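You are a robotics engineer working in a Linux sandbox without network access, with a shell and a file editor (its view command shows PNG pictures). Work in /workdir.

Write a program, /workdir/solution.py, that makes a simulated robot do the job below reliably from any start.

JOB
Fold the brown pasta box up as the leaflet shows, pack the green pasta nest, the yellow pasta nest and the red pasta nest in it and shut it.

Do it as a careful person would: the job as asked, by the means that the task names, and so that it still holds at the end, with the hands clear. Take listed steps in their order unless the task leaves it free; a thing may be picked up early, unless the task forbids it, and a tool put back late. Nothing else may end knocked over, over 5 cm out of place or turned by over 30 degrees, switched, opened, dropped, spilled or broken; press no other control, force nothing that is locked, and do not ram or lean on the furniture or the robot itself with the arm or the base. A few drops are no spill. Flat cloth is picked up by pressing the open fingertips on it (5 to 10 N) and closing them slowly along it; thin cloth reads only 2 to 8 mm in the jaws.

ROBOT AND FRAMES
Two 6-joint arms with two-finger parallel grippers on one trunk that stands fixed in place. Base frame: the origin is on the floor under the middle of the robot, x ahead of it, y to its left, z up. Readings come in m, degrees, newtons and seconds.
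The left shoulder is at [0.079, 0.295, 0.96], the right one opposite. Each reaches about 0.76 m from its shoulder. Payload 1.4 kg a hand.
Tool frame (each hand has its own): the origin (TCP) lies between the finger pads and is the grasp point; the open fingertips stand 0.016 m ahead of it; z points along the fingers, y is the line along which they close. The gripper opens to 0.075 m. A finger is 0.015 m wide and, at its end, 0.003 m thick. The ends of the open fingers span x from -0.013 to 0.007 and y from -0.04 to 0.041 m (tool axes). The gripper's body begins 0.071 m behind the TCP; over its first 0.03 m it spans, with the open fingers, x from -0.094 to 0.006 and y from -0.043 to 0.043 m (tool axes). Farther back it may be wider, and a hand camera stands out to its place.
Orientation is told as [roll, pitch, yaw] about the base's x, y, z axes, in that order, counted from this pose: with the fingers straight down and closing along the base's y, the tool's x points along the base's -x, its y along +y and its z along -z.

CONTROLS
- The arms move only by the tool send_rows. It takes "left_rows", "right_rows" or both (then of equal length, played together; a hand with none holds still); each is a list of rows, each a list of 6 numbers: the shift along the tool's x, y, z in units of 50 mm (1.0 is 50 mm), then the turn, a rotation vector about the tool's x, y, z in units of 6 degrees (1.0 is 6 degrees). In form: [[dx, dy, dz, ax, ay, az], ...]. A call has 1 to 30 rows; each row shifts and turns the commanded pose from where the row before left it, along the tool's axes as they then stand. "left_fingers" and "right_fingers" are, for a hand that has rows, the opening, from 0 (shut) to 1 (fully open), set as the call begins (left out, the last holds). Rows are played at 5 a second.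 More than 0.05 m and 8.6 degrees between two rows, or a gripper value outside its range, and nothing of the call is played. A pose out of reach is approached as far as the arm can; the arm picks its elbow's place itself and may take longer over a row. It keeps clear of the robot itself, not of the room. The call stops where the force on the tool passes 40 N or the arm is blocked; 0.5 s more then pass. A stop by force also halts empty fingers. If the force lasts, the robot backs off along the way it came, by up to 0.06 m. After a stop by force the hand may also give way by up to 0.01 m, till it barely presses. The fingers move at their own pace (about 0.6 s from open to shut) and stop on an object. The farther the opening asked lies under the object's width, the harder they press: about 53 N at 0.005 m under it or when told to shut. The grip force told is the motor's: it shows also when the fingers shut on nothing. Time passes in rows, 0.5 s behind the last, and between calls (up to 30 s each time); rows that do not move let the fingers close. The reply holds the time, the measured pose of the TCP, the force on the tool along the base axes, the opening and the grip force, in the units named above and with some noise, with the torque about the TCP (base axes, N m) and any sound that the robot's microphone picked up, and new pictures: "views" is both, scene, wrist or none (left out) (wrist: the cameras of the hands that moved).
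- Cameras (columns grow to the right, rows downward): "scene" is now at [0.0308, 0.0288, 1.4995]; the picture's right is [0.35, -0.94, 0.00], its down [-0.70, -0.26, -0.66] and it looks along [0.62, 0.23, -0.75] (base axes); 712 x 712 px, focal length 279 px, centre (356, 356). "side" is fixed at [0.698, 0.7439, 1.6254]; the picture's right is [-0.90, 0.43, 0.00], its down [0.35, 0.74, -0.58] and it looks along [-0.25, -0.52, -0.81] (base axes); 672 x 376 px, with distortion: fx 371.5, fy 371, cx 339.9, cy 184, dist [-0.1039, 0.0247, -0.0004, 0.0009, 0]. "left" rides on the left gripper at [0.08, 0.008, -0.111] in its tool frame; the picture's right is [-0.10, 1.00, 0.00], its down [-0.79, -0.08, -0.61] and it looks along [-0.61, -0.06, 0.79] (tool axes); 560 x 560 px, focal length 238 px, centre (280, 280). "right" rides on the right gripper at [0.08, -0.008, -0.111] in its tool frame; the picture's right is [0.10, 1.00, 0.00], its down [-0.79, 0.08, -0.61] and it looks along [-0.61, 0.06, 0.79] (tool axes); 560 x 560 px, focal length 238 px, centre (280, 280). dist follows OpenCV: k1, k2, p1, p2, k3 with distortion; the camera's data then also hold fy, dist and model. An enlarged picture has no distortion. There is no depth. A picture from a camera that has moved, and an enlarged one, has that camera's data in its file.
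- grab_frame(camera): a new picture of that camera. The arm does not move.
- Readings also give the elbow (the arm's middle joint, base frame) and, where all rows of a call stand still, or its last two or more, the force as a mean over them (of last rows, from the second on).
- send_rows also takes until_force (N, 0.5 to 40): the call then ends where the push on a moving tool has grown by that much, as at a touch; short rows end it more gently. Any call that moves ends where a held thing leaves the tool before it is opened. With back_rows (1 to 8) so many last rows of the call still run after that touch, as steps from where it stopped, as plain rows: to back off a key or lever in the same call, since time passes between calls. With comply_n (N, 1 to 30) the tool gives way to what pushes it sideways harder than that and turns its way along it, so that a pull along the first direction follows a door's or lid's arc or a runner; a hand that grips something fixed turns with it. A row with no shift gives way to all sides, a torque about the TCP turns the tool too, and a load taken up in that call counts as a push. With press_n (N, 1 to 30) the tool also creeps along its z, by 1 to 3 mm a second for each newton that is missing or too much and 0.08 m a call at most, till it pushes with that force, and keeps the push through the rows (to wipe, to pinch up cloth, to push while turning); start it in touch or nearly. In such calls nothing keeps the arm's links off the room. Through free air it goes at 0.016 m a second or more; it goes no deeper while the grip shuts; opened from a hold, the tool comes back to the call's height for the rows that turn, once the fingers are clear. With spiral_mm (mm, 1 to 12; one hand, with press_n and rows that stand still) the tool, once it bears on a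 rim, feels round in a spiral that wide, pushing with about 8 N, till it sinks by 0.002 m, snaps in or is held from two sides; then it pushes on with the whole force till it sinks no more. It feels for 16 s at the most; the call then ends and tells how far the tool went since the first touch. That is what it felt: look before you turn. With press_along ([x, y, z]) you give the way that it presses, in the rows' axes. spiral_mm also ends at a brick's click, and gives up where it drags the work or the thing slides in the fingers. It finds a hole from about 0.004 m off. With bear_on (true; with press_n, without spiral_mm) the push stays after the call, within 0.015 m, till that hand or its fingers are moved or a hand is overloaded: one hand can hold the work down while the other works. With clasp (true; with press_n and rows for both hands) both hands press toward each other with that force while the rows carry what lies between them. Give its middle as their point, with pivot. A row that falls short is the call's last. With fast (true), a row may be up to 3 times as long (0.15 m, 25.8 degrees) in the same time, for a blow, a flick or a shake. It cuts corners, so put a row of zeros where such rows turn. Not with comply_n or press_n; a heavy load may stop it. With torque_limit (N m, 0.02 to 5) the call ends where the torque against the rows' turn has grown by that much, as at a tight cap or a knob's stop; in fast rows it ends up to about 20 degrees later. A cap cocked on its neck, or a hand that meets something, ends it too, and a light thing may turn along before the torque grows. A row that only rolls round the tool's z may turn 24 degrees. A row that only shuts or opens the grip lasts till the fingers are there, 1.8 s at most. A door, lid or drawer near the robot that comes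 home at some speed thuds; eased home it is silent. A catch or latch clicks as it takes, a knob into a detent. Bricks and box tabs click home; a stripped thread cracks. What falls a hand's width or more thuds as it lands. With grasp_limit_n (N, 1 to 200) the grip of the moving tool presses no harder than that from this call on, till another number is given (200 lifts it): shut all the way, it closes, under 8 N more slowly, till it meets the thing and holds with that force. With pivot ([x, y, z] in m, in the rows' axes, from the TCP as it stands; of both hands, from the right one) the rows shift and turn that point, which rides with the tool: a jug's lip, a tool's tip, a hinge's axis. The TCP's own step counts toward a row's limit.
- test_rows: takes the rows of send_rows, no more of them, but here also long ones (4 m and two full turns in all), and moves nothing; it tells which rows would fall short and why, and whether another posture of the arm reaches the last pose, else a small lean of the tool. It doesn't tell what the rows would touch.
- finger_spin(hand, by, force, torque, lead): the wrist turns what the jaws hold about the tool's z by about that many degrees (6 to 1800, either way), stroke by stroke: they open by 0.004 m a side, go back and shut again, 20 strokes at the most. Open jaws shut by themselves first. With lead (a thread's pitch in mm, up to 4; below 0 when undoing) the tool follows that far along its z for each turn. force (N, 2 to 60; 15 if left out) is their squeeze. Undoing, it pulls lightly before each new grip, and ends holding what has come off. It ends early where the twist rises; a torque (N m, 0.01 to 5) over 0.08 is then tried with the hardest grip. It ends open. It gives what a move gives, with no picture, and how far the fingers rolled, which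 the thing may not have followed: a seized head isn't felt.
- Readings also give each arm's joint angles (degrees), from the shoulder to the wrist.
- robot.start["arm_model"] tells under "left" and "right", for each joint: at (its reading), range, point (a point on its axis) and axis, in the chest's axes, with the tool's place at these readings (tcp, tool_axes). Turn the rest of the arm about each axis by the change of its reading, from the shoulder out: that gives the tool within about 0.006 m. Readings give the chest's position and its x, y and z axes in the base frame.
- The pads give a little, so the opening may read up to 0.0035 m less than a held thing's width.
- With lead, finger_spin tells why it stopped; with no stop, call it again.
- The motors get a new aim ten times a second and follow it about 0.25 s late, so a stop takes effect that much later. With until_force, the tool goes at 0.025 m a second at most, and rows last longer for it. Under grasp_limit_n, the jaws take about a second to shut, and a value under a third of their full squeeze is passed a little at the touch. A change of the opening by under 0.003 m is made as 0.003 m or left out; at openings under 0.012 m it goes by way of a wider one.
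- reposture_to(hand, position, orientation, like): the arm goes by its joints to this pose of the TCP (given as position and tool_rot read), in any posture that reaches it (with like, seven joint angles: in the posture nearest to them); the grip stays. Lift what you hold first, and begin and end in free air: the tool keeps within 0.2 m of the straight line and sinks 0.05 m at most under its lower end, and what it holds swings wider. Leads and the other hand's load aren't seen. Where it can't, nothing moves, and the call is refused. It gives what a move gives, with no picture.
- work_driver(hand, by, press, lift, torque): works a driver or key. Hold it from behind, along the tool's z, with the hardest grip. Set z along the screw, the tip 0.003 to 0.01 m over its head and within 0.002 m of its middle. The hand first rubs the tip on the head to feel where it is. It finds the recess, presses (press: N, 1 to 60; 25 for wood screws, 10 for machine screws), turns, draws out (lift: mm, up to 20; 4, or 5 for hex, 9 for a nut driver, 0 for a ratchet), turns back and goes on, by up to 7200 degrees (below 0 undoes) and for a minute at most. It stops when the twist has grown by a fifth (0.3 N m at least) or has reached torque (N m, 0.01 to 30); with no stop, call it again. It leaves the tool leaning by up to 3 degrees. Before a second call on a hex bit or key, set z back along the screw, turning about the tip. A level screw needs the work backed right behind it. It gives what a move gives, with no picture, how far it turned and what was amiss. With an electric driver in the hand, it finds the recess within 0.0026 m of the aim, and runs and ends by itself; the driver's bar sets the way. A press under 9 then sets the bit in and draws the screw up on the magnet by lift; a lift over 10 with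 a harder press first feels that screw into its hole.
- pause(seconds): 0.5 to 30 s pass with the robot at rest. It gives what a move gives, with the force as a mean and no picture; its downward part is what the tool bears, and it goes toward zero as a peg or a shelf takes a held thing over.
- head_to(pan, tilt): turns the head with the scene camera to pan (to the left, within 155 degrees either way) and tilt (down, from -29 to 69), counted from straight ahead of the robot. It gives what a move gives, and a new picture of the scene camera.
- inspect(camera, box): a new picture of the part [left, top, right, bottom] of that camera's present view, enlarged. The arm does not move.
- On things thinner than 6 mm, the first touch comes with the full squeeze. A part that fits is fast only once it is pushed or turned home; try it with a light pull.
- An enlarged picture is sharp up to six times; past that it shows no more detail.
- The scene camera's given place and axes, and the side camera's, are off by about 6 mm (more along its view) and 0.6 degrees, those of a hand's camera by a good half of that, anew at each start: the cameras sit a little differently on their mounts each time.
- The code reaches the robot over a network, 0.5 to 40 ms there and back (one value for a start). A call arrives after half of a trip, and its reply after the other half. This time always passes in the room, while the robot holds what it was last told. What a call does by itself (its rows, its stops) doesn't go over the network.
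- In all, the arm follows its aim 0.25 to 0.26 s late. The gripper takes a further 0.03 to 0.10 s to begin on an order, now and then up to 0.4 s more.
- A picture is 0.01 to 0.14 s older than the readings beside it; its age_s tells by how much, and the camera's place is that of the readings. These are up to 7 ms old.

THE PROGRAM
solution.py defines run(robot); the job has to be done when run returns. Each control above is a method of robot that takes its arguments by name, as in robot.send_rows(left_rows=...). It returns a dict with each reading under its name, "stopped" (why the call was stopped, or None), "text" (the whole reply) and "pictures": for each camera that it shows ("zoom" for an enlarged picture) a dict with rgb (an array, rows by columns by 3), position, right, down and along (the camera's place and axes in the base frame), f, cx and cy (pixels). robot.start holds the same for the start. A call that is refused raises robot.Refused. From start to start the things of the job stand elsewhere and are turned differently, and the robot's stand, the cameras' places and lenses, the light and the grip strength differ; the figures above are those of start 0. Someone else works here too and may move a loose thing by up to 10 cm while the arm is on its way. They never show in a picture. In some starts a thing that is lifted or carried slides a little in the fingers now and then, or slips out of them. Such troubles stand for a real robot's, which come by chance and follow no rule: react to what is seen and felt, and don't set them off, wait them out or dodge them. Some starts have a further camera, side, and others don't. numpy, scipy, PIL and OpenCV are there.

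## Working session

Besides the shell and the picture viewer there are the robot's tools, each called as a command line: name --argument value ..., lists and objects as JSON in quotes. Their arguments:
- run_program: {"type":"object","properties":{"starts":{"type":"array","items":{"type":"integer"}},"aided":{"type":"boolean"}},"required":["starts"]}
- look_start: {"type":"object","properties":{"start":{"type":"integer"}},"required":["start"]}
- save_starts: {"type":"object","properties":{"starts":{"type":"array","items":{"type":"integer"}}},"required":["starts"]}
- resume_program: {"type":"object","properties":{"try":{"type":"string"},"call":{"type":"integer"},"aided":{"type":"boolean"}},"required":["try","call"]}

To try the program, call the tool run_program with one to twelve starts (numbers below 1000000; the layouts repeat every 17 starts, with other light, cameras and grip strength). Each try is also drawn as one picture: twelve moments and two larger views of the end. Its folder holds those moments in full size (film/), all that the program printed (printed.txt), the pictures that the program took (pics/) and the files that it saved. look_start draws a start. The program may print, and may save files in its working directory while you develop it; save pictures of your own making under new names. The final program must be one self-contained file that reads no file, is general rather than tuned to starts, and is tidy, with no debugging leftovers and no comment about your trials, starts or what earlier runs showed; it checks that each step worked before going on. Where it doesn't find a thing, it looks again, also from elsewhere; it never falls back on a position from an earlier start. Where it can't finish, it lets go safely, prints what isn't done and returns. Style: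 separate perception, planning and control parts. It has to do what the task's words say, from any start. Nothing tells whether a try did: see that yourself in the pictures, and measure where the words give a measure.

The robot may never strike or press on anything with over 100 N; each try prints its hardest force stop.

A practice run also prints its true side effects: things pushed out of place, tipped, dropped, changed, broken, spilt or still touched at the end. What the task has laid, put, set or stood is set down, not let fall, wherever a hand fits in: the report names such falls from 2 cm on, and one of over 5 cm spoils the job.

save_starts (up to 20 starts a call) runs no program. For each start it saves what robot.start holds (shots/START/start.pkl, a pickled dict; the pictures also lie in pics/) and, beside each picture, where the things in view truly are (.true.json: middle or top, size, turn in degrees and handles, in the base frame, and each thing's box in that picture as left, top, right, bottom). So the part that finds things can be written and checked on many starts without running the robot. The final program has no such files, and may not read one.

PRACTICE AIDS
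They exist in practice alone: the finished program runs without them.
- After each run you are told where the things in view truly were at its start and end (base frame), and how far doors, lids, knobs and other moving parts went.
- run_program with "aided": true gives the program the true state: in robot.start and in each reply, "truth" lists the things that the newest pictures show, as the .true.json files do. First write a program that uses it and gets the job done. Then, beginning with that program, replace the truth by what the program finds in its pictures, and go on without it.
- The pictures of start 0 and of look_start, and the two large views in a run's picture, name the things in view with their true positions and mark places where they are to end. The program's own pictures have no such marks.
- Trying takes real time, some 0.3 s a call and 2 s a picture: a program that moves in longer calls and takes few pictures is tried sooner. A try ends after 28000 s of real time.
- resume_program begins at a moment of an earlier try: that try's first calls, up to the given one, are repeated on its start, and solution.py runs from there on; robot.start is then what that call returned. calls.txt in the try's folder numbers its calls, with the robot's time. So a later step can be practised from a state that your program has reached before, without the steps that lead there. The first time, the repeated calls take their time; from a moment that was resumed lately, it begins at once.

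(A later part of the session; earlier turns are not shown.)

```bash
cd /workdir; cat src/g_rig.py src/h_hands.py
```

```text
# ======================================================================================
# Control: the motors
# ======================================================================================

FAST, STEADY, SLOW = 35.0, 12.0, 4.0


class Rig:
    """Moves the arms along paths of motor angles and keeps track of what they were told."""

    def __init__(self, robot):
        self.robot, self.reply = robot, robot.start
        self.arms = {hand: Arm(robot.start, hand) for hand in HANDS}
        self.clicks, self.astray = 0, set()
        self.aims = {hand: self.read(hand) for hand in HANDS}

    def read(self, hand):
        return self.arms[hand].read_joints(self.reply)

    def joints(self, hand):
        return self.arms[hand].true_joints(self.read(hand), self.aims[hand])

    def tool(self, hand):
        return self.arms[hand].tool(self.joints(hand))

    def gap(self, hand):
        return self.reply[hand + '_finger_gap'] * 1000

    def outline(self, hand):
        arm, gap = self.arms[hand], self.gap(hand)
        return np.vstack([arm.outline(self.joints(hand), gap), arm.told_outline(self.aims[hand], gap)])

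    def hear(self, reply):
        self.reply = reply
        self.clicks += reply['text'].count('click')

    def wait(self, seconds):
        self.hear(self.robot.pause(seconds=seconds))

    def resync(self):
        """After a move that fell short, the robot's aim is not quite known. In free air it can be set anew."""
        for hand in sorted(self.astray):
            tool = self.arms[hand].chain.forward(self.aims[hand])
            orientation = Rotation.from_matrix(tool[:3, :3] * [-1, 1, -1]).as_euler('xyz', degrees=True)
            with contextlib.suppress(self.robot.Refused):
                self.hear(self.robot.reposture_to(hand=hand, position=(tool[:3, 3] / 1000).tolist(), orientation=orientation.tolist(),
                                                  like=list(self.reply[hand + '_joint angles'])))
                self.astray.remove(hand)

    def push(self, hand, spot):
        return self.arms[hand].push(self.read(hand), self.aims[hand], spot)

    def _rows(self, paths, pace):
        """The hands' aims, in step with each other and about pace mm apart."""
        count = max(len(aims) for aims in paths.values())
        share = np.linspace(0, 1, 4 * count + 21)
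        fine, cost = {}, 1e-9
        for hand, aims in paths.items():
            aims = np.vstack([self.aims[hand], aims])
            fine[hand] = resample(share, np.linspace(0, 1, len(aims)), aims)
            tools = self.arms[hand].chain.forward(fine[hand])
            steps = untwist(inverse(tools[:-1]) @ tools[1:])
            cost = np.maximum(cost, np.linalg.norm(steps[:, :3], axis=1) / pace)
            cost = np.maximum(cost, np.degrees(np.linalg.norm(steps[:, 3:], axis=1)) / min(7.5, 0.5 * pace))
        cost = np.r_[0, np.cumsum(cost)]
        marks = np.linspace(0, cost[-1], int(np.ceil(cost[-1])) + 1)[1:]
        return {hand: resample(marks, cost, aims) for hand, aims in fine.items()}

    def play(self, paths, pace=STEADY, gaps=None, rest=0, **options):
        """Sends each hand in paths along its aims. Tells whether they ran to the end."""
        paths = self._rows({hand: np.atleast_2d(aims) for hand, aims in paths.items()}, pace)
        count = max(len(aims) for aims in paths.values()) + rest
        paths = {hand: aims[np.minimum(np.arange(count), len(aims) - 1)] for hand, aims in paths.items()}
        for first in range(0, count, 30):
            call = dict(options)
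            for hand, aims in paths.items():
                tools = self.arms[hand].chain.forward(np.vstack([self.aims[hand], aims[first:first + 30]]))
                steps = untwist(inverse(tools[:-1]) @ tools[1:])
                call[hand + '_rows'] = (steps / np.r_[[50] * 3, [np.radians(6)] * 3]).tolist()
                if gaps and hand in gaps:
                    call[hand + '_fingers'] = float(np.clip(gaps[hand] / FULL_GAP, 0, 1))
            self.hear(self.robot.send_rows(**call))
            if not self.keep_track({hand: aims[first:first + 30] for hand, aims in paths.items()}, loaded=pace < FAST):
                return False
        return True

    def keep_track(self, played, loaded):
        """Notes where a call has left the aims, and tells whether it ran to its end.

        A stop sets them to where the hands stand. A row that falls short is the call's last.
        """
        short = {hand: int(row) for hand, row in re.findall(r'(left|right) hand out of reach.*?row (\d+)', self.reply['text'])}
        for hand, aims in played.items():
            aims = [self.aims[hand], *aims][:min(short.values(), default=len(aims)) + 1]
            self.aims[hand] = aims[-1] if hand not in short else aims[-2] if loaded else self.read(hand)
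        self.astray |= set(short)
        if self.reply['stopped']:
            self.aims, self.astray = {hand: self.read(hand) for hand in HANDS}, set(HANDS)
        return not (short or self.reply['stopped'])


# ======================================================================================
# Control: the strokes
# ======================================================================================

class Hands(Rig):
    """Makes the planned strokes, and the free moves between them, round the box as it is thought to be."""

    def __init__(self, robot):
        super().__init__(robot)
        self.planner = self.box = None
        self.sink = None

    # Free moves

    def go(self, paths, pace=STEADY, gaps=None, **options):
        if not self.play(paths, pace, gaps, **options):
            raise Mishap(self.reply['stopped'] or 'a pose is out of reach')

    def jaws(self, hand, gap, force=200, rest=2):
        self.play({hand: self.aims[hand]}, gaps={hand: gap}, rest=rest, grasp_limit_n=force)

    def shift(self, hand, by, pace=STEADY):
        """Takes the load off the hand and moves it straight on."""
        arm, q = self.arms[hand], self.joints(hand)
        self.go({hand: arm.aim(np.array([q, arm.solve(pose(by) @ arm.tool(q))]))}, pace)

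    def way(self, hand, goal, gap, beside):
        way = self.planner.route(hand, self.joints(hand), goal, max(gap, self.gap(hand)), self.box, beside)
        if way is None:
            raise Mishap(f'the {hand} hand finds no way')
        return way

    def travel(self, hand, goal, gap):
        way = self.way(hand, goal, gap, self.outline(other(hand)))
        self.go({hand: self.arms[hand].aim(way[1:])}, FAST, {hand: gap}, grasp_limit_n=200)

    def approach(self, stroke, by, gap=None):
        self.travel(stroke.hand, stroke.arm.solve(pose(by) @ stroke.tools[0]), gap or stroke.gap)

    def park(self, posture=Arm.WATCH):
        """Takes both arms out of the head's view, at the same time if they keep well apart."""
        away = [hand for hand in HANDS if np.abs(self.joints(hand) - posture).max() > 0.05]
        away.sort(key=lambda hand: -self.tool(hand)[2, 3])
        ways, shares = {}, np.linspace(0, 1, 25)
        for hand in away:
            beside = self.arms[other(hand)].outline(posture, FULL_GAP) if ways else self.outline(other(hand))
            ways[hand] = self.way(hand, posture, 0, beside)
        swept = [self.arms[hand].outline(resample(shares, np.linspace(0, 1, len(way)), way), FULL_GAP) for hand, way in ways.items()]
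        together = len(swept) == 2 and min(map(apart, *swept)) > 15
        for hands in [away] if together else [[hand] for hand in away]:
            self.go({hand: self.arms[hand].aim(ways[hand][1:]) for hand in hands}, FAST)
        self.resync()

    def withdraw(self):
        """Lets go of the card and lifts both hands off it, whatever they were at."""
        for hand in HANDS:
            arm, tool = self.arms[hand], self.tool(hand)
            if place(tool, TIP * Z)[2] < self.planner.table.height + 150:
                if 1.5 < self.gap(hand) < 60:
                    self.jaws(hand, self.gap(hand) + 12)
                self.play({hand: arm.aim(np.array([arm.solve(pose(by) @ tool) for by in (4 * Z, 25 * Z - 30 * tool[:3, 2])]))})

    def retreat(self):
        """Gets the hands away from a stroke that has gone wrong, and parks them."""
        for _ in range(3):
            self.withdraw()
            with contextlib.suppress(Mishap):
                return self.park()
            self.resync()
        raise Trouble('the arms find no way out')

    # Strokes of one hand while the other holds the box

    def perform(self, plan, **looks):
        """Makes the strokes of a plan. Of the looks, check is called just before the first touch."""
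        getattr(self, '_' + plan[0].manner)(*plan, **looks)

    def _hold(self, hold, *works, check):
        box, self.sink = self.box, None
        self.approach(hold, 10 * Z)
        check()
        self.go({hold.hand: np.vstack([hold.aims(0), hold.aims()[-1]])}, 6)
        for work in works:
            self.box = work.boxes[0]
            getattr(self, '_' + work.manner)(work, hold)
            self.box, box = self.box.folded(work.after), box.folded(work.after)
        self.go({hold.hand: np.vstack([hold.aims(0)[-1], hold.aims(0, 12 * Z)[::-1]])})
        self.box = box

    def along(self, work, hold, steps, pace, load=1.0, shift=(0, 0, 0)):
        """Plays steps of a stroke, while the holding hand leans against its push."""
        steps = list(steps)
        against = COUNTER * load * work.forces[steps]
        self.go({work.hand: work.aims(load, shift + (self.sink or -1) * Z)[steps],
                 hold.hand: hold.arm.aim(hold.joints[[-1] * len(steps)], hold.forces[-1] + against, hold.spot)}, pace)

    def height(self, tool):
        """How far the shut fingertips stand above the table."""
        return place(tool, CORNERS)[:, 2].min() - self.box.frame[2, 3]

    def feel_table(self, work):
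        """Sets the fingertips down before a stroke's start, and notes how much lower than thought they have to go."""
        down = self.height(work.tools[0]) * Z
        self.approach(work, 12 * work.entry + 12 * Z - down)
        self.go({work.hand: work.arm.aim(work.arm.solve(pose(11 * work.entry - down) @ work.tools[0]), -9 * Z, work.spot)}, SLOW)
        self.sink = np.clip(self.height(self.tool(work.hand)), -7, 5)

    def _lift(self, work, hold):
        """Sets the fingertips on the table, against the panel's edge, and lifts that by friction. Tells whether they held."""
        hand, arm, out, last = work.hand, work.arm, work.entry, len(work.tools) - 1
        self.feel_table(work)
        self.go({hand: arm.aim(arm.solve(pose(self.sink * Z) @ work.tools[0]), -4 * Z - 8 * out, work.spot)}, SLOW)
        self.along(work, hold, [0], 8)
        start = place(self.tool(hand), work.spot)
        self.along(work, hold, range(1, last + 1), 6)
        short = work.points[-1] - work.points[0] - place(self.tool(hand), work.spot) + start
        held = short @ out < 15 or self.push(hand, work.spot) @ out < work.forces[-1] @ out / 2
        if held and short[2] > 3:
            self.along(work, hold, [last], SLOW, 1, min(short[2], 10) * Z)
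        self.along(work, hold, [last], STEADY, 0, 12 * out)
        return held

    def _nudge(self, work, hold):
        """Each lift that slips off leaves the edge a little higher, and the next one has a better hold."""
        if not any(self._lift(work, hold) for _ in range(4)):
            raise Mishap('the fingers slip off the edge')

    def _push(self, work, hold, dwell=0):
        count = len(work.tools)
        if self.sink is None and self.height(work.tools[0]) < 7:
            self.feel_table(work)
        self.approach(work, 12 * work.entry + ((self.sink or -1) + 3) * Z)
        self.along(work, hold, [0], 6, 0, 6 * work.entry)
        self.along(work, hold, range(count), 9 if dwell else 7)
        if dwell:
            self.wait(dwell)
        steps = np.arange(count - 2, count // 3 - 1, -1)
        self.along(work, hold, steps, 14, 0, np.linspace(12, 0, count)[:, None] * work.entry)

    def _set(self, work, hold):
        self._push(work, hold, 4)

    def _hoist(self, work, hold):
        hand, count = work.hand, len(work.tools)
        self.approach(work, -32 * work.tools[0, :3, 2])
        self.along(work, hold, [0], STEADY)
        self.jaws(hand, 0, 20, 5)
        self.along(work, hold, range(1, count), 7)
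        self.wait(3)
        self.along(work, hold, range(count - 2, count // 2 - 1, -1), 9, 0)
        self.jaws(hand, work.gap)
        self.shift(hand, -35 * work.tools[count // 2, :3, 2])

    def _lay(self, work, hold):
        self.approach(work, 12 * Z)
        self.go({work.hand: work.aims()})
        self.wait(4)
        self.go({work.hand: work.aims(0, 8 * Z)[:1:-1]})

    def _roll(self, work, hold):
        """Rolls the inner wall over the ears, easing off where it sticks so that they slip back."""
        def gives(step):
            self.along(work, hold, [step], 6)
            return self.push(work.hand, work.spot)[2] > -13

        self.approach(work, 10 * work.entry + 5 * Z)
        self.along(work, hold, range(4), 6)
        for _ in range(10):
            if all(map(gives, range(4, len(work.tools)))):
                return self.clamp(work, hold)
            self.along(work, hold, [3], 6, 0)
        self.along(work, hold, [2, 1, 0], STEADY, 0, 5 * Z)
        raise Mishap('the inner wall sticks')

    def _squeeze(self, work, hold):
        self.approach(work, 45 * Z)
        self.along(work, hold, [0], 8, 0)
        self.clamp(work, hold)

    def clamp(self, work, hold):
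        """Squeezes the inner wall against the front wall, and wipes it down so that its tabs enter their slots.

        The tabs drag on the base, and go on a little with each new squeeze.
        """
        def aim(point, push=0):
            return arm.aim(arm.solve(held_at(point, work.tools[-1, :3, :3], lowest)), -push * Z, lowest)

        def grip(aims, gap, force):
            for _ in range(4):
                if self.play({hand: aims, hold.hand: hold.aims()[-1]}, SLOW, {hand: gap}, rest=3, grasp_limit_n=force):
                    return self.gap(hand)
                if 'left the tool' not in self.reply['text']:
                    break
            raise Mishap('the fingers are blocked')

        hand, arm, frame, lowest = work.hand, work.arm, self.box.frame, work.spot * [1, 0, 1]
        foot = place(frame, (place(inverse(frame), work.points[-1])[0], -66, CARD))
        grip(self.aims[hand], 28, 200)
        grip(aim(foot, 5), 28, 200)
        foot = np.r_[(foot - 5 * frame[:3, 1])[:2], place(self.tool(hand), lowest)[2]]
        for _ in range(8):
            thickness = grip(aim(foot + 7 * Z), 0, 200)
            grip(aim(foot + 7 * Z), 0, 9)
            if thickness < 10.5:
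                foot[:2] = place(self.tool(hand), lowest)[:2]
                grip(aim(foot, 18), 0, 9)
                grip(aim(foot + Z), 0, 3)
                break
        self.jaws(hand, 44)
        self.go({hand: aim(foot + (WALL + 14) * Z)})
        if thickness < 10.5:
            self.jaws(hand, 0)
            for push in (7, 18, 27):
                if self.clicks >= 2 or not self.play({hand: aim(foot + (WALL + 1) * Z, push)}, SLOW, rest=2):
                    break
        self.shift(hand, 30 * Z)

    # Strokes of one hand alone

    def _slide(self, stroke, check):
        self.approach(stroke, 30 * Z)
        check()
        self.go({stroke.hand: np.vstack([stroke.aims(0)[0], stroke.aims()])}, 8)
        self.shift(stroke.hand, 14 * Z)
        self.box = stroke.boxes[-1]

    def _lug(self, stroke, check):
        hand = stroke.hand
        self.approach(stroke, -35 * stroke.tools[0, :3, 2])
        check()
        self.go({hand: stroke.aims()[0]})
        self.jaws(hand, 0, 12, 5)
        self.go({hand: stroke.aims()})
        self.box = stroke.boxes[-1].folded(stroke.after)
        self.jaws(hand, stroke.gap)
        self.shift(hand, -40 * stroke.tools[-1, :3, 2])

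    def _carry(self, stroke, check):
        hand, aims = stroke.hand, stroke.aims()
        self.approach(stroke, 40 * Z, FULL_GAP)
        check()
        self.go({hand: aims[[1, 0]]}, 8)
        self.jaws(hand, 0, 6, 8)
        if not self.holds_nest(hand):
            self.jaws(hand, FULL_GAP)
            raise Mishap('the fingers have missed the nest')
        if self.play({hand: aims[1:-1]}, 16):
            self.set_down(stroke, stroke.tools[-1])
        elif self.holds_nest(hand):
            self.go({hand: aims[1]})
            self.set_down(stroke, stroke.tools[0])

    def holds_nest(self, hand):
        return abs(self.gap(hand) - 2 * NEST_RADIUS) < 12

    def set_down(self, stroke, tool):
        hand, arm = stroke.hand, stroke.arm
        above, low, down = arm.solve(pose(np.outer((45, 8, 0), Z)) @ tool)
        self.play({hand: np.array([arm.aim(low), arm.aim(down, -1.5 * Z, stroke.spot)])}, 6)
        self.jaws(hand, stroke.gap, rest=3)
        self.go({hand: arm.aim(np.array([low, above]))})

    # A stroke of both hands

    def lay_over(self, push, back):
        """Brings the lid ajar, while the other hand backs the box. It gives up before a jam can shove the box away."""
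        for step in range(8):
            self.go({push.hand: push.aims()[step], back.hand: back.aims(0, extra=0.85 * COUNTER * push.forces[step])[0]}, 10)
            if self.push(push.hand, push.spot) @ unit(push.entry + Z) < -15:
                self.go({push.hand: push.aims(0)[step::-1], back.hand: back.aims(0)[0]})
                raise Mishap('the wings are caught on the ears')

    def _shut(self, push, back, tuck, check, gauge):
        """One hand lays the lid over and holds it ajar, while the other tucks the flap in. Then it presses the lid home.

        The gauge tells how much too low the flap's edge hangs, as the tucking hand sees it.
        Where the flap comes down on the wall top, the lid is eased and the flap is pushed deeper.
        """
        def both(step, pushed, deeper=0):
            goal = -deeper * tuck.entry
            self.go({tuck.hand: tuck.aims(1, goal + lag)[step], push.hand: push.aims(1, level, -0.7 * tuck.forces[step])[pushed]}, 6)
            lag[:] = np.clip(lag + 0.7 * (tuck.points[step] + goal - place(self.tool(tuck.hand), tuck.spot)), -10, 10)

        self.approach(back, 12 * back.entry)
        check()
        self.go({back.hand: back.aims(0)[0]}, SLOW)
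        self.approach(push, 10 * push.entry - 5 * Z)
        self.lay_over(push, back)
        self.box = tuck.boxes[0]
        self.approach(tuck, 18 * tuck.entry)
        level, lag = 0.45 * gauge(tuck.hand) * Z, np.zeros(3)
        self.go({push.hand: push.aims(1, level)[7]}, SLOW)
        for step, pushed in enumerate((7, 7, 7, 7, 8, 9)):
            both(step, pushed)
        for deeper in (0, 5, 10):
            for pushed in (10, 10, 11, 12):
                both(6, pushed, deeper)
            if place(self.tool(push.hand), push.spot)[2] < push.points[12, 2] + level[2]:
                break
        self.shift(tuck.hand, 30 * tuck.entry + 5 * Z)
        self.go({push.hand: push.aims()[13:]}, SLOW)
        self.go({push.hand: push.arm.aim(push.joints[-1], -18 * Z, push.spot)}, SLOW, rest=15)
        self.shift(push.hand, 60 * Z + 30 * push.entry)
        self.box = self.box.folded(push.after)
```

```bash
cd /workdir; cat src/i_job.py; cat dev/harness.py
```

```text
# ======================================================================================
# The job
# ======================================================================================

EARS = {'left front ear': (136, 68), 'right front ear': (136, 68), 'left back ear': (160, 88), 'right back ear': (160, 88)}
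WINGS = ['left wing', 'right wing']


class Job:
    """Goes through the leaflet, and looks at the result of each step before the next."""

    def __init__(self, robot):
        self.hands = Hands(robot)
        self.eyes = Eyes(self.hands)
        self.table, self.quality, self.loose = None, 0.0, {}

    @property
    def box(self):
        return self.hands.box

    @property
    def locked(self):
        return self.hands.clicks >= 2

    def angle(self, name):
        return self.box.angles[name]

    def steps(self):
        step = functools.partial
        return [('finding the blank', self.prepare),
                *((f'the {name}', step(self.fold, name, side_ways, 140, 72, 140)) for name in SIDES),
                *((f'the {name}', step(self.fold, name, ear_ways, *EARS[name], 172)) for name in EARS),
                ('the front wall', self.front_wall),
                ('the back wall', self.crease_back_wall),
                *((f'the {name}', step(self.fold, name, wing_ways, 157, 87, 170)) for name in WINGS),
                ('the flap', self.flap),
                ('raising the lid', self.raise_lid),
                *((f'packing the {colour} nest', step(self.pack, colour)) for colour in NEST_HUES),
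                ('shutting the lid', self.shut)]

    # Looking

    def prepare(self):
        """Finds the blank, the table and the nests, and how far the arms truly stand from their readings."""
        hands, eyes = self.hands, self.eyes
        hands.go({hand: Arm.REST for hand in HANDS}, FAST)
        for _ in range(3):
            head, hands.box = eyes.find_blank()
            self.chart_table()
            sightings = []
            for hand in HANDS:
                for q in hands.planner.lookouts(hand, self.box, 8, hands.outline(other(hand))):
                    hands.travel(hand, q, FULL_GAP)
                    sightings.append(Sighting(eyes.from_hand(hand), hands.arms[hand], hands.read(hand), hands.aims[hand]))
                hands.park(Arm.REST)
            if agreement(eyes.zoom(self.box.rim(), 45), Box(head.view.frame @ head.relative))[0] > 0.6 * head.quality:
                hands.box, eyes.error = survey(hands.arms, head, sightings, self.box)
                self.quality = head.quality
                self.chart_table()
                self.look_for_nests()
                return
        raise Trouble('the blank does not lie still')

    def chart_table(self):
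        self.table = Table(self.eyes.whole(), self.box)
        self.hands.planner = Planner(self.hands.arms, self.table)

    def look(self, worked=()):
        known = LOCKED if self.locked else {}
        worked = [names for names in worked if names[0] not in known]
        found, self.quality = self.eyes.find_box(self.box.folded(known), worked, self.quality)
        self.hands.box = found.folded(known)

    def look_for_nests(self):
        hints = [(place(block.frame, (*block.outline.mean(0), 0)), np.ptp(block.outline, axis=0).max() / 2 + 50) for block in self.table.low[:1]]
        hints += [(self.box.frame[:3, 3], 130)] * (self.angle('inner wall') > 45)
        found = self.eyes.find_nests(self.table, self.box, hints)
        packed = {colour: place(inverse(self.box.frame), foot)[:2] for colour, foot in found.items() if in_box(self.box, foot)}
        self.hands.box = self.box.holding(packed)
        self.loose = {colour: foot for colour, foot in found.items() if colour not in packed}
        self.mind_nests()

    def mind_nests(self, but=None):
        self.hands.planner.nests = [nest_block(foot) for colour, foot in self.loose.items() if colour != but]

    def check_box(self):
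        if agreement(self.eyes.zoom(self.box.rim(), 24), self.box)[0] < 0.5 * self.quality:
            raise Mishap('the box is not where it was')

    def check_nest(self, colour, hand):
        """Makes sure that the nest stands where it was seen before. From aside, its rings show below its top."""
        rings = self.loose[colour] + 0.7 * NEST_HEIGHT * Z
        seen = find_nests(self.eyes.from_hand(hand), rings, 70).get(colour)
        if seen is None or np.linalg.norm(seen - rings) > 21:
            raise Mishap(f'the {colour} nest is not where it was')

    def gauge_flap(self, hand):
        """How much lower the flap's edge hangs than it should."""
        return np.clip(flap_edge(self.box)[2] - flap_edge(self.eyes.find_lid(hand, self.box))[2], -15, 25)

    # Working

    def attempt(self, plan, worked=(), check=None, **looks):
        """Makes the strokes of a plan as far as they go, and looks at what has come of them. Tells whether all were made.

        The last check before the touch is left out where a closer look has twice shown that nothing has moved.
        """
        hands, before = self.hands, self.box
        try:
            hands.perform(plan, check=(check or self.check_box) if hands.planner.failures < 2 else lambda: None, **looks)
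            hands.park()
            went_well = True
        except Mishap:
            hands.retreat()
            went_well = False
        self.look(worked)
        changed = np.abs(self.box.rim() - before.rim()).max() > 8 or went_well and not worked
        hands.planner.failures = 0 if changed else hands.planner.failures + 1
        return went_well

    def arrange(self, ways, good=1.6):
        """A plan for the ways, after the box has been moved to where the arms can carry one out."""
        for _ in range(9):
            plan, move = self.hands.planner.placing(self.box, ways, good)
            if plan is None:
                break
            if move is None:
                return plan
            self.attempt([move])
            good = max(good, cost_of(plan))
        raise Trouble('the arms cannot get at it')

    def work(self, ways, worked, **values):
        """Tells in what manner the last stroke was made, if all went well."""
        plan = self.arrange(functools.partial(ways, **values))
        return self.attempt(plan, worked) and plan[-1].manner

    def until(self, done, ways, worked, **values):
        for _ in range(8):
            if not done():
                self.work(ways, worked, **values)
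        if not done():
            raise Trouble('it does not stay folded')

    def fold(self, name, ways, top, least, limit):
        """Folds a panel to top, and farther up to the limit, till it keeps the least angle."""
        parent = PANELS[name].parent
        worked = [(parent, name)] if parent in SIDES else [tuple(LID[:2]), (name,)] if parent == 'lid' else [(name,)]
        for _ in range(10):
            if self.angle(name) >= least:
                return
            if self.work(ways, worked, name=name, top=top) == 'set' and self.angle(name) > 60:
                top = min(top + max(least + 3 - self.angle(name), 0) / KEPT, limit)
        if self.angle(name) < least - 4:
            raise Trouble('it does not stay folded')

    def front_wall(self):
        """Folds the front wall up, its top over and the inner wall down, till both of its tabs have clicked into their slots."""
        worked = [tuple(FRONT)] + [(name,) for name in SIDES]
        for _ in range(12):
            if self.angle('wall top') + self.angle('inner wall') < 38:
                self.work(top_ways, [tuple(FRONT[:2])])
            elif self.angle('front wall') < 30:
                self.work(front_ways, [tuple(FRONT[:2])])
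            else:
                for name in SIDES:
                    if self.angle(name) < 76:
                        self.work(prop_ways, [], name=name)
                self.work(roll_ways, worked)
            if self.locked:
                return
        raise Trouble('the tabs do not click home')

    def crease_back_wall(self):
        """Folds the back wall up and lays it back, so that the wings and the flap can be folded against the table."""
        worked = [tuple(LID[:2]), ('flap',)]
        self.until(lambda: self.angle('flap') > 12, flap_ways, [('flap',)], top=112)
        self.until(lambda: self.angle('back wall') > 25, back_ways, worked, manner='push')
        self.until(lambda: self.angle('back wall') < 15, lay_ways, worked)

    def flap(self):
        self.until(lambda: self.angle('flap') > 44, flap_ways, [tuple(LID[:2]), ('flap',)], top=112)

    def raise_lid(self):
        self.until(lambda: self.angle('back wall') > 34, back_ways, [tuple(LID[:2])], manner='set')

    def pack(self, colour):
        for _ in range(7):
            if colour in self.box.nests:
                return
            if colour in self.loose:
                plan = self.plan_carry(colour)
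                self.attempt(plan, check=functools.partial(self.check_nest, colour, plan[0].hand))
            self.look_for_nests()
        raise Trouble('the nest is not in the box')

    def plan_carry(self, colour):
        """A plan that packs the nest, or first brings it nearer."""
        self.mind_nests(but=colour)
        planner, foot = self.hands.planner, self.loose[colour]
        packing = functools.partial(packing_ways, foot=foot)
        plan = planner.plan(self.box, packing)
        if planner.remoteness(foot) < 600 or plan and plan[0].cost < 2.5:
            return self.arrange(packing)
        return self.arrange(functools.partial(fetching_ways, foot=foot, depots=planner.depots), good=3.0)

    def shut(self):
        for _ in range(4):
            self.attempt(self.arrange(shutting_ways), [tuple(LID[:2]), ('flap',)], gauge=self.gauge_flap)
            if self.angle('back wall') + self.angle('lid') > 172:
                return
        raise Trouble('the lid does not stay shut')

    def let_go(self):
        if self.table is not None:
            with contextlib.suppress(Trouble):
                self.hands.retreat()


def run(robot):
    job = Job(robot)
    steps = job.steps()
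    for done, (_, step) in enumerate(steps):
        try:
            step()
        except (Trouble, Mishap, robot.Refused) as trouble:
            job.let_go()
            print(f'Stopped, as {trouble}. Not done:', ', '.join(name for name, _ in steps[done:]))
            return
    print('The nests are packed and the box is shut.')


# ---------------------------------------------------------------- development harness
import pickle,time,traceback,os
np.set_printoptions(precision=1, suppress=True, linewidth=170)
_log=open('log.txt','w')
def log(*a): print(*a,file=_log,flush=True)
SHORT={'left side':'L','right side':'R','left front ear':'lf','right front ear':'rf','left back ear':'lb','right back ear':'rb','front wall':'F','wall top':'T','inner wall':'I','back wall':'B','lid':'D','flap':'P','left wing':'lw','right wing':'rw'}
TRUE={'lid flap':'flap','left lid wing':'left wing','right lid wing':'right wing'}
def mem(): import resource; return resource.getrusage(resource.RUSAGE_SELF).ru_maxrss//1024
def yaw(f): return np.degrees(np.arctan2(f[1,0],f[0,0]))
def fmt(v,k=0): return ','.join(f'{x:.{k}f}' for x in v)
def show(a): return ' '.join(f'{k}={a[n]:.0f}' for n,k in SHORT.items() if abs(a.get(n,0))>0.5)
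class Dev:
    truth=False; fresh=[]; calls=0; angles={}; frame=None; tilt=0; nests={}; map=np.eye(4); looks=[]; job=None; step=0; t=0; spots={}; said=''; trace=[]; tag=None
class Proxy:
    def __init__(s,robot): s.last=''; s.r=robot; s.start=robot.start; s.Refused=robot.Refused; s.note(robot.start)
    def note(s,r):
        Dev.t=r.get('t',Dev.t)
        if 'truth' in r: Dev.fresh=Dev.fresh*(s.last=='inspect')+[TRUE.get(t['name'][16:],t['name'][16:]) for t in r['truth']]
        for t in r.get('truth',[]):
            n=t['name'][16:]; n=TRUE.get(n,n)
            if t['name']=='brown pasta box': Dev.frame=pose([t['centre'][0]*1000,t['centre'][1]*1000,750],turn(Z,t['yaw'])); Dev.tilt=t['tilt']
            elif t['name'].startswith('brown pasta box') and n in PANELS: Dev.angles[n]=t['now']
            elif t['name'].endswith('pasta nest'): Dev.nests[t['name'].split()[0]]=np.r_[np.array(t['centre'])*1000-12*Z,t['tilt']]
    def __getattr__(s,name):
        def call(**k):
            Dev.calls+=1; r=getattr(s.r,name)(**k); s.note(r); s.last=name
            for l in r['text'].split('\n'):
                if 'heard' in l or 'out of reach' in l: log('   !!',l[:120] if 'heard' in l else l[:300],len(k.get('left_rows',k.get('right_rows',[]))))
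            if r.get('stopped'): log('   STOP',Dev.calls,str(r['stopped'])[:90])
            return r
        return call
def true_box(box): return box if Dev.frame is None else Box(Dev.map@Dev.frame,dict(Dev.angles),box.nests)
def wrap(cls,name):
    def deco(f):
        old=getattr(cls,name); setattr(cls,name,lambda s,*a,**k:f(s,lambda:old(s,*a,**k),*a,**k))
    return deco
@wrap(Rig,'play')
def _(s,old,paths,pace=STEADY,gaps=None,**k):
    ok=old()
    if pace<FAST and s.box is not None:
        b=true_box(s.box); out=[]
        for h in paths:
            spot=Dev.spots.get(h,TIP*Z); out.append(f"{h[0]} {fmt(place(inverse(b.frame)@s.tool(h),spot))} F{fmt(b.frame[:3,:3].T@s.push(h,spot))} R{np.linalg.norm(s.reply[h+'_contact_force']):.0f}"+(f" g{s.gap(h):.0f}" if s.gap(h)>1.5 else ''))
        Dev.trace.append(dict(call=Dev.calls,tag=Dev.tag,frame=b.frame,angles=dict(Dev.angles),**{h:(s.read(h),s.aims[h],s.reply[h+'_contact_force'],s.reply[h+'_torque'],Dev.spots.get(h)) for h in paths}))
        now=show(Dev.angles).split()+([f'@{fmt(b.frame[:2,3])},{yaw(b.frame):.0f}']+[f'tilt{Dev.tilt}']*(Dev.tilt>0) if Dev.frame is not None else [])
        log('     .',Dev.calls,' | '.join(out),'||',' '.join(x for x in now if x not in Dev.said)); Dev.said=now
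    return ok
for _n in ('_lift','_hoist','_push','_roll','_squeeze','_lay','_lug','_carry','_slide','_shut'):
    @wrap(Hands,_n)
    def _(s,old,k,*a,**kw):
        Dev.spots[k.hand]=k.spot; log('    ',k.manner); return old()
@wrap(Hands,'perform')
def _(s,old,plan,**k):
    for k in plan[::-1]: Dev.spots[k.hand]=k.spot
    d=lambda k:f"{k.manner}:{k.hand[0]}{k.cost:.1f} z({fmt((s.box.frame[:3,:3].T@k.tools[0,:3,2])*100)})x({fmt((s.box.frame[:3,:3].T@k.tools[0,:3,0])*10)})"
    log('  PLAN',' '.join(map(d,plan)),*([fmt(plan[0].boxes[-1].frame[:2,3]),round(yaw(plan[0].boxes[-1].frame))] if plan[0].manner in('lug','slide') else []))
    try: return old()
    except Mishap as e: log('  MISHAP',e); raise
@wrap(Rig,'resync')
def _(s,old):
    a=set(s.astray); lag=lambda:[fmt(np.degrees(s.read(h)-s.aims[h]),1) for h in sorted(a)]; b=lag(); t=Dev.t; old()
    if a: log('  resync',b,'>',lag(),s.astray,f'{Dev.t-t:.1f}s')
@wrap(Hands,'withdraw')
def _(s,old): log('  withdraw'); old()
def record(kind,view,*a): Dev.looks.append((kind,Dev.calls-2*(kind=='box'),view.frame,view.f,view.centre,np.packbits(view.open),*a))
@wrap(Eyes,'zoom')
def _(s,old,*a): Dev.view=old(); return Dev.view
@wrap(Eyes,'from_hand')
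def _(s,old,*a): Dev.view=old(); return Dev.view
@wrap(Eyes,'watch')
def _(s,old,hand,box):
    v=old(); raw=s.rig.arms[hand].eye(s.rig.read(hand),s.rig.aims[hand]); d=place(v.frame@inverse(raw),box.frame[:3,3])-box.frame[:3,3]
    Dev.side.append((hand,Dev.calls,raw,v.f,v.centre,np.packbits(v.open))); Dev.note+=f' {hand[0]}{np.linalg.norm(d):.0f}/{agreement(v,box)[0]:.2f}'; return v
@wrap(Eyes,'find_box')
def _(s,old,box,worked,usual):
    t=time.process_time(); Dev.side=[]; Dev.note=''
    try: found,q=old()
    except Trouble:
        if not Dev.truth: raise
        found,q=box,0.3; log('  LOST')
    tb=true_box(found); stale={n:found.angles[n] for n in SHORT if n not in Dev.fresh}; tb=tb.folded(stale); pack=lambda b:(b.frame,b.angles,b.nests); record('box',Dev.view,pack(box),worked,pack(tb),pack(found),Dev.side[-2:])
    e=inverse(tb.frame)@found.frame; bad={n:found.angles[n]-tb.angles[n] for n in SHORT if abs(found.angles[n]-tb.angles[n])>2.5}
    log(f'  LOOK #{Dev.calls} t={Dev.t:.0f} q={q:.2f}{Dev.note} @{fmt(found.frame[:2,3])},{yaw(found.frame):.0f} err {fmt(e[:2,3],1)},{yaw(e):.1f} [{show(bad)}] cpu {time.process_time()-t:.0f}:',show(tb.angles),*(['stale',*map(SHORT.get,stale)] if 0<len(stale)<14 else []))
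    if Dev.truth=='big':
        fix={n:tb.angles[n] for n,v in bad.items() if abs(v)>15 and n not in FRONT[1:]}; far=np.linalg.norm(e[:2,3])>5 or abs(yaw(e))>3
        if fix or far: log('  REPAIR',show(fix),far); found=tb if far or 'front wall' in fix else found.folded(fix)
    elif Dev.truth: found=tb if np.linalg.norm(e[:2,3])>4 or abs(yaw(e))>2 else tb.at(found.frame)
    return found,q
@wrap(Job,'check_box')
def _(s,old):
    try: old()
    finally: log(f'    check {agreement(Dev.view,s.box)[0]:.2f}/{s.quality:.2f}')
@wrap(Eyes,'find_lid')
def _(s,old,hand,box):
    f=old(); v=Dev.view; tb=true_box(box); pack=lambda b:(b.frame,b.angles,b.nests); record('lid',v,pack(box),pack(tb),pack(f))
    e=lambda b:fmt(place(inverse(box.frame),flap_edge(b))[1:]); log(f'    lid plan {e(box)} seen {e(f)} true {e(tb)} q={agreement(v,f,family("lid"))[0]:.2f}'); return f
@wrap(Job,'check_nest')
def _(s,old,colour,hand):
    try: old(); log('    nest off',find_nests(Dev.view,s.loose[colour]+0.7*NEST_HEIGHT*Z,70)[colour]-s.loose[colour])
    finally: record('nest',Dev.view,colour,s.loose[colour],{c:place(Dev.map,p[:3]) for c,p in Dev.nests.items()})
@wrap(Job,'look_for_nests')
def _(s,old):
    if Dev.step==0 and Dev.frame is not None: Dev.map=s.box.frame@inverse(Dev.frame)
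    old(); all_=s.loose|{c:place(s.box.frame,(*p,CARD)) for c,p in s.box.nests.items()}
    log(f'  NESTS #{Dev.calls}',*[f"{c} {fmt(s.box.nests.get(c,p))}"+(f" err {fmt(p-place(Dev.map,Dev.nests[c][:3]))}"+(f" tilt{Dev.nests[c][3]}" if Dev.nests[c][3] else '') if c in Dev.nests else '')+';' for c,p in all_.items()])
    checkpoint(s)
@wrap(Job,'look')
def _(s,old,*a): old(); checkpoint(s)
def plain(b): return dict(vars(b))
def checkpoint(j):
    h=j.hands; os.makedirs('ck',exist_ok=True)
    pickle.dump(dict(step=Dev.step,map=Dev.map,arms={n:(a.offsets,a.shift,a.mount) for n,a in h.arms.items()},start=Dev.start,aims=h.aims,clicks=h.clicks,box=(h.box.frame,h.box.angles,h.box.nests),
        skews=j.eyes.skews,astray=h.astray,eyes=(j.eyes.error,{k:(v if k!='rgb' else np.zeros(v.shape[:2]+(0,),'u1')) for k,v in j.eyes.picture.items()}),table=(j.table.height,plain(j.table.top),[plain(b) for b in j.table.tall],[plain(b) for b in j.table.low]),
        job={k:v for k,v in vars(j).items() if k not in('hands','eyes','table')}),open(f'ck/{Dev.calls}.pkl','wb'))
    pickle.dump(Dev.looks,open('looks.pkl','wb'))
def make(cls,d): o=cls.__new__(cls); vars(o).update(d); return o
def restore(p,path):
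    c=pickle.load(open(path,'rb')); now=p.start; Dev.start=c['start']; p.start=Dev.start|{'pictures':{h:v|{'rgb':np.zeros((560,560,0),'u1')} for h,v in Dev.start['pictures'].items()}}; j=Job(p); h=j.hands; h.reply=now
    for n,a in h.arms.items(): a.offsets,a.shift,a.mount=c['arms'][n]
    h.aims,h.clicks,h.box=c['aims'],c['clicks'],Box(*c['box']); j.eyes.error,j.eyes.picture=c['eyes']; j.eyes.skews=c.get('skews',j.eyes.skews); h.astray=c.get('astray',set(HANDS)); vars(j).update(c['job'])
    t=c['table']; j.table=make(Table,dict(height=t[0],top=make(Block,t[1]),tall=[make(Block,b) for b in t[2]],low=[make(Block,b) for b in t[3]])); h.planner=Planner(h.arms,j.table); j.mind_nests()
    Dev.map,Dev.step,Dev.calls=c['map'],c['step'],int(os.path.basename(path)[:-4])
    if 'left_position' not in now: h.reply=p.pause(seconds=0.5)
    return j
def develop(robot,truth=True,resume=None,first=None,last=99,extra=None,only=range(99)):
    Dev.truth=truth; p=Proxy(robot)
    if resume: j=restore(p,resume)
    else:
        Dev.start={k:v for k,v in robot.start.items() if k not in('pictures','truth')}|{'pictures':{h:{k:v for k,v in robot.start['pictures'][h].items() if k!='rgb'} for h in HANDS}}; j=Job(p); j.hands.astray=set(HANDS)
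    Dev.job=j
    try:
        for i,(name,step) in enumerate(j.steps()):
            if (Dev.step if first is None else first)<=i<=last and i in only:
                Dev.step=i; log(f'== {i} {name} t={Dev.t:.0f} mem={mem()}'); step()
        if extra: extra(j)
        log('DONE',f't={Dev.t:.0f} cpu={time.process_time():.0f} mem={mem()}')
    except (Trouble,Mishap) as e: log('TROUBLE',e); j.let_go()
    except Exception: log('CRASH',traceback.format_exc()[-900:])
    pickle.dump(Dev.trace,open('trace.pkl','wb'))
    pickle.dump(Dev.looks,open('looks.pkl','wb'))
```

```bash
cd /workdir; cat src/a_math.py src/b_shapes.py
```

```text
"""Folds a pasta box from its flat blank, packs three pasta nests in it and shuts it.

Lengths are in mm, angles in degrees (joint angles in radians) and forces in N.
"""
import contextlib
import copy
import functools
import itertools
import re

import cv2
import numpy as np
from scipy.ndimage import maximum_filter
from scipy.optimize import least_squares
from scipy.sparse import csr_matrix
from scipy.sparse.csgraph import dijkstra
from scipy.spatial import KDTree
from scipy.spatial.distance import cdist
from scipy.spatial.transform import Rotation

HANDS = ('left', 'right')
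X, Y, Z = np.eye(3)


class Trouble(Exception):
    """A step of the job can't be done."""


class Mishap(Exception):
    """A move went wrong, and may be tried again after a new look."""


# ======================================================================================
# Geometry
# ======================================================================================

def sind(angle):
    return np.sin(np.radians(angle))


def cosd(angle):
    return np.cos(np.radians(angle))


def unit(v):
    v = np.asarray(v, float)
    return v / (np.linalg.norm(v, axis=-1, keepdims=True) + 1e-12)


def dot(a, b):
    return (a * b).sum(-1)


def turn(axis, degrees):
    """Rotation matrices about one axis."""
    x, y, z = unit(axis)
    k = np.array([[0, -z, y], [z, 0, -x], [-y, x, 0]])
    a = np.radians(degrees)[..., None, None]
    return np.eye(3) + np.sin(a) * k + (1 - np.cos(a)) * (k @ k)


def rotate(rotation, v):
    return (rotation @ np.asarray(v, float)[..., None])[..., 0]


def pose(position=(0, 0, 0), rotation=np.eye(3)):
    position = np.asarray(position, float)
    out = np.zeros(np.broadcast_shapes(position.shape[:-1], rotation.shape[:-2]) + (4, 4))
    out[..., :3, :3], out[..., :3, 3], out[..., 3, 3] = rotation, position, 1
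    return out


def inverse(frame):
    back = np.swapaxes(frame[..., :3, :3], -1, -2)
    return pose(-rotate(back, frame[..., :3, 3]), back)


def place(frame, points):
    """Points (n, 3), or one point, carried by each of the frames."""
    points = np.asarray(points, float)
    if points.ndim == 1:
        return rotate(frame[..., :3, :3], points) + frame[..., :3, 3]
    return points @ np.swapaxes(frame[..., :3, :3], -1, -2) + frame[..., None, :3, 3]


def swing(point, axis, degrees):
    """The motion of turning about a line."""
    rotation = turn(axis, degrees)
    return pose(point - rotate(rotation, point), rotation)


def twist(v):
    """The pose for a shift and a rotation vector (radians)."""
    return pose(v[:3], Rotation.from_rotvec(v[3:6]).as_matrix())


def untwist(frame):
    return np.concatenate([frame[..., :3, 3], Rotation.from_matrix(frame[..., :3, :3]).as_rotvec()], -1)


def between(a, b, share):
    step = untwist(inverse(a) @ b)
    return a @ twist(step * share)


def resample(wanted, given, rows):
    return np.stack([np.interp(wanted, given, column) for column in np.transpose(rows)], -1)


def nearest_rotation(matrix):
    u, _, v = np.linalg.svd(matrix)
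    return u @ v


def angle_about(axis, a, b):
    """Signed angle (radians) from a to b, seen along the axis."""
    return np.arctan2(dot(np.cross(a, b), axis), dot(a, b) - dot(a, axis) * dot(b, axis))


def pointing(z, x):
    """The rotation whose z axis is z and whose x axis is as near to x as it can be."""
    z = unit(z)
    x = unit(x - z * dot(z, np.asarray(x, float))[..., None])
    return np.stack([x, np.cross(z, x), z], -1)


def held_at(point, rotation, spot):
    """The tool pose that has its spot (tool frame) at the point."""
    return pose(point - rotate(rotation, spot), rotation)


# ======================================================================================
# Model of the box
# ======================================================================================
# The box's frame has its origin under the middle of the base, +y toward the lid and +z up.

CARD = 2.6
WALL = 48.0
NEST_RADIUS, NEST_HEIGHT, BOARD = 27.0, 24.0, 9.0


class Block:
    """A convex outline (anticlockwise), drawn out from one height to another, at a pose."""

    def __init__(self, frame, outline, low, high):
        self.frame, self.outline, self.low, self.high = frame, np.array(outline, float), low, high
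        along = unit(np.roll(self.outline, -1, 0) - self.outline)
        self.normals = along[:, ::-1] * [1, -1]

    def distance(self, points):
        local = (points - self.frame[:3, 3]) @ self.frame[:3, :3]
        across = (local[..., :2] @ self.normals.T - dot(self.outline, self.normals)).max(-1)
        upward = np.maximum(self.low - local[..., 2], local[..., 2] - self.high)
        return np.hypot(np.maximum(across, 0), np.maximum(upward, 0)) + np.minimum(np.maximum(across, upward), 0)

    def hides(self, eye, points):
        """Which of the points the block hides from the eye."""
        eye = place(inverse(self.frame), eye)
        rays = place(inverse(self.frame), points) - eye
        normals = np.vstack([np.c_[self.normals, np.zeros(len(self.normals))], Z, -Z])
        room = np.r_[dot(self.outline, self.normals), self.high, -self.low] - normals @ eye
        rate = rays @ normals.T
        share = room / np.where(np.abs(rate) < 1e-9, 1e-9, rate)
        enter = np.where(rate < 0, share, 0).max(1)
        return np.maximum(enter, 0) < np.minimum(np.where(rate >= 0, share, 1).min(1), 1)


def rectangle(left, right, near, far):
    return [(left, near), (right, near), (right, far), (left, far)]


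class Panel:
    """A panel of the flat blank: what it hangs on, its crease, the way it sticks out and its outline."""

    def __init__(self, parent, crease, outward, outline):
        self.parent, self.outline = parent, np.array(outline, float)
        self.crease, self.outward = np.array([*crease, CARD / 2]), np.array([*outward, 0.0])
        self.axis = np.cross(self.outward, Z)
        self.length = ((self.outline - crease) @ outward).max()
        self.rim = np.vstack([np.linspace((*a, 0), (*b, 0), int(np.linalg.norm(b - a) / 40) + 1, endpoint=False)
                              for a, b in zip(self.outline, np.roll(self.outline, -1, 0))])

    def mirrored(self):
        flip = np.array([-1, 1])
        return Panel(self.parent.replace('right', 'left'), self.crease[:2] * flip, self.outward[:2] * flip,
                     self.outline[::-1] * flip)


def _panels():
    right = {
        'right side': Panel('base', (91.5, 0), (1, 0), rectangle(91.5, 139.5, -73.6, 73.6)),
        'right front ear': Panel('right side', (116, -73.2), (0, -1), [
            (94.5, -73.2), (94.5, -133.5), (127.5, -133.5), (137.5, -113.5), (137.5, -73.2)]),
        'right back ear': Panel('right side', (116, 73.2), (0, 1), [
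            (94.5, 73.2), (137.5, 73.2), (137.5, 109.6), (127.5, 129.6), (94.5, 129.6)]),
        'right wing': Panel('lid', (87, 211), (1, 0), [
            (87, 131.5), (97, 136), (103, 140), (115, 156), (126.3, 176), (126.3, 247.5), (87, 262)])}
    return {
        'base': Panel(None, (0, 0), (0, 1), rectangle(-91.5, 91.5, -76.5, 76.5)),
        'front wall': Panel('base', (0, -76.5), (0, -1), rectangle(-92.3, 92.3, -124.5, -76.5)),
        'wall top': Panel('front wall', (0, -124.5), (0, -1), rectangle(-88.3, 88.3, -131.1, -124.5)),
        'inner wall': Panel('wall top', (0, -131.1), (0, -1), [(-85.6, -178), (85.6, -178), (88.3, -131.1), (-88.3, -131.1)]),
        'back wall': Panel('base', (0, 76.5), (0, 1), rectangle(-91.5, 91.5, 76.5, 124.7)),
        'lid': Panel('back wall', (0, 124.7), (0, 1), rectangle(-87, 87, 124.7, 267.7)),
        'flap': Panel('lid', (0, 267.7), (0, 1), [(-81.4, 267.7), (81.4, 267.7), (69.7, 308.5), (-69.7, 308.5)]),
        **right, **{name.replace('right', 'left'): panel.mirrored() for name, panel in right.items()}}


PANELS = _panels()


class Box:
    """Where the box is, how far each of its creases is folded, and where on its base which nests stand."""

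    def __init__(self, frame, angles=None, nests=None):
        self.frame, self.nests = frame, nests or {}
        self.angles = {name: 0.0 for name in PANELS} | (angles or {})

    def folded(self, angles):
        return Box(self.frame, self.angles | angles, self.nests)

    def at(self, frame):
        return Box(frame, self.angles, self.nests)

    def holding(self, nests):
        return Box(self.frame, self.angles, nests)

    def panel(self, name):
        """What carries a panel's points from the flat blank to their place in the room."""
        panel = PANELS[name]
        if panel.parent is None:
            return self.frame
        return self.panel(panel.parent) @ swing(panel.crease, panel.axis, self.angles[name])

    def blocks(self):
        return ({name: Block(self.panel(name), panel.outline, 0, CARD) for name, panel in PANELS.items()}
                | {colour: nest_block(place(self.frame, (*spot, CARD))) for colour, spot in self.nests.items()})

    def rim(self, names=PANELS):
        """Points along the edges of the panels."""
        return np.vstack([place(self.panel(name), PANELS[name].rim) for name in names])


def nest_block(foot):
    angles = np.arange(0, 360, 45)
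    return Block(pose(foot), (NEST_RADIUS + 2) * np.c_[cosd(angles), sind(angles)], 0, NEST_HEIGHT)


# ======================================================================================
# Shape of the robot
# ======================================================================================

PLATFORM = Block(np.eye(4), rectangle(-72, 160, -415, 415), 820, 900)
TIP = 16.0
FULL_GAP = 75.0


def _balls(first, last, count, radius):
    return np.c_[np.linspace(first, last, count), np.full(count, radius)]


def _finger():
    """Balls (x, y, z, radius) that fill a finger whose pad lies at y = 0."""
    rows = []
    for z in (14.7, 11, 7, 2, -4, -10, -17, -24, -32, -40, -48):
        radius = np.interp(z, [-45, -8, 16], [11, 2.8, 1.25])
        back = np.interp(z, [-42, -34, -22, 7, 16], [-94, -65, -45, -13, -4])
        count = int((6 - back - 2 * radius) / max(5, 1.6 * radius)) + 2
        rows.append(_balls((back + radius, radius, z), (6 - radius, radius, z), count, radius))
    return np.vstack(rows)


FINGER = _finger()
PALM = np.vstack([_balls((x, -29, -70), (x, 29, -70), 4, 15) for x in np.linspace(-80, -8, 5)]
                 + [_balls((-44, 0, -105), (-44, 0, -150), 3, 34), _balls((0, 0, -115), (60, 0, -115), 5, 9),
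                    [(82, 0, -113, 16)]])


def hand_balls(gap):
    """Balls that fill the gripper, in the tool's frame."""
    finger = FINGER + [0, gap / 2, 0, 0]
    return np.vstack([finger, finger * [1, -1, 1, 1], PALM])


def rough_hand(gap):
    """A few balls round the gripper, in the tool's frame."""
    half = np.array([(0, 2, 8, 9), (-9, 3, -8, 15), (-17, 6, -32, 23), (-58, 9, -48, 24)]) + [0, gap / 2, 0, 0]
    half = np.vstack([half, (-70, 20, -70, 30), (-18, 20, -70, 30)])
    return np.vstack([half, half * [1, -1, 1, 1], (-44, 0, -108, 35), (-44, 0, -145, 35), (15, 0, -115, 14), (45, 0, -115, 14),
                      (82, 0, -113, 22)])


def carry(frames, balls):
    centres = place(frames, balls[:, :3])
    return np.concatenate([centres, np.broadcast_to(balls[:, 3:], centres.shape[:-1] + (1,))], -1)


def clearance(balls, blocks):
    """The least distance from the balls (..., n, 4) to any of the blocks."""
    return np.min([(block.distance(balls[..., :3]) - balls[..., 3]).min(-1) for block in blocks], 0)


def apart(a, b):
    """The least distance from the balls a (..., n, 4) to the balls b (k, 4)."""
    centres = a[..., :3].reshape(-1, 3)
    distances = np.concatenate([(cdist(part, b[:, :3]) - b[:, 3]).min(1) for part in np.array_split(centres, len(centres) // 400 + 1)])
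    return (distances.reshape(a.shape[:-1]) - a[..., 3]).min(-1)
```

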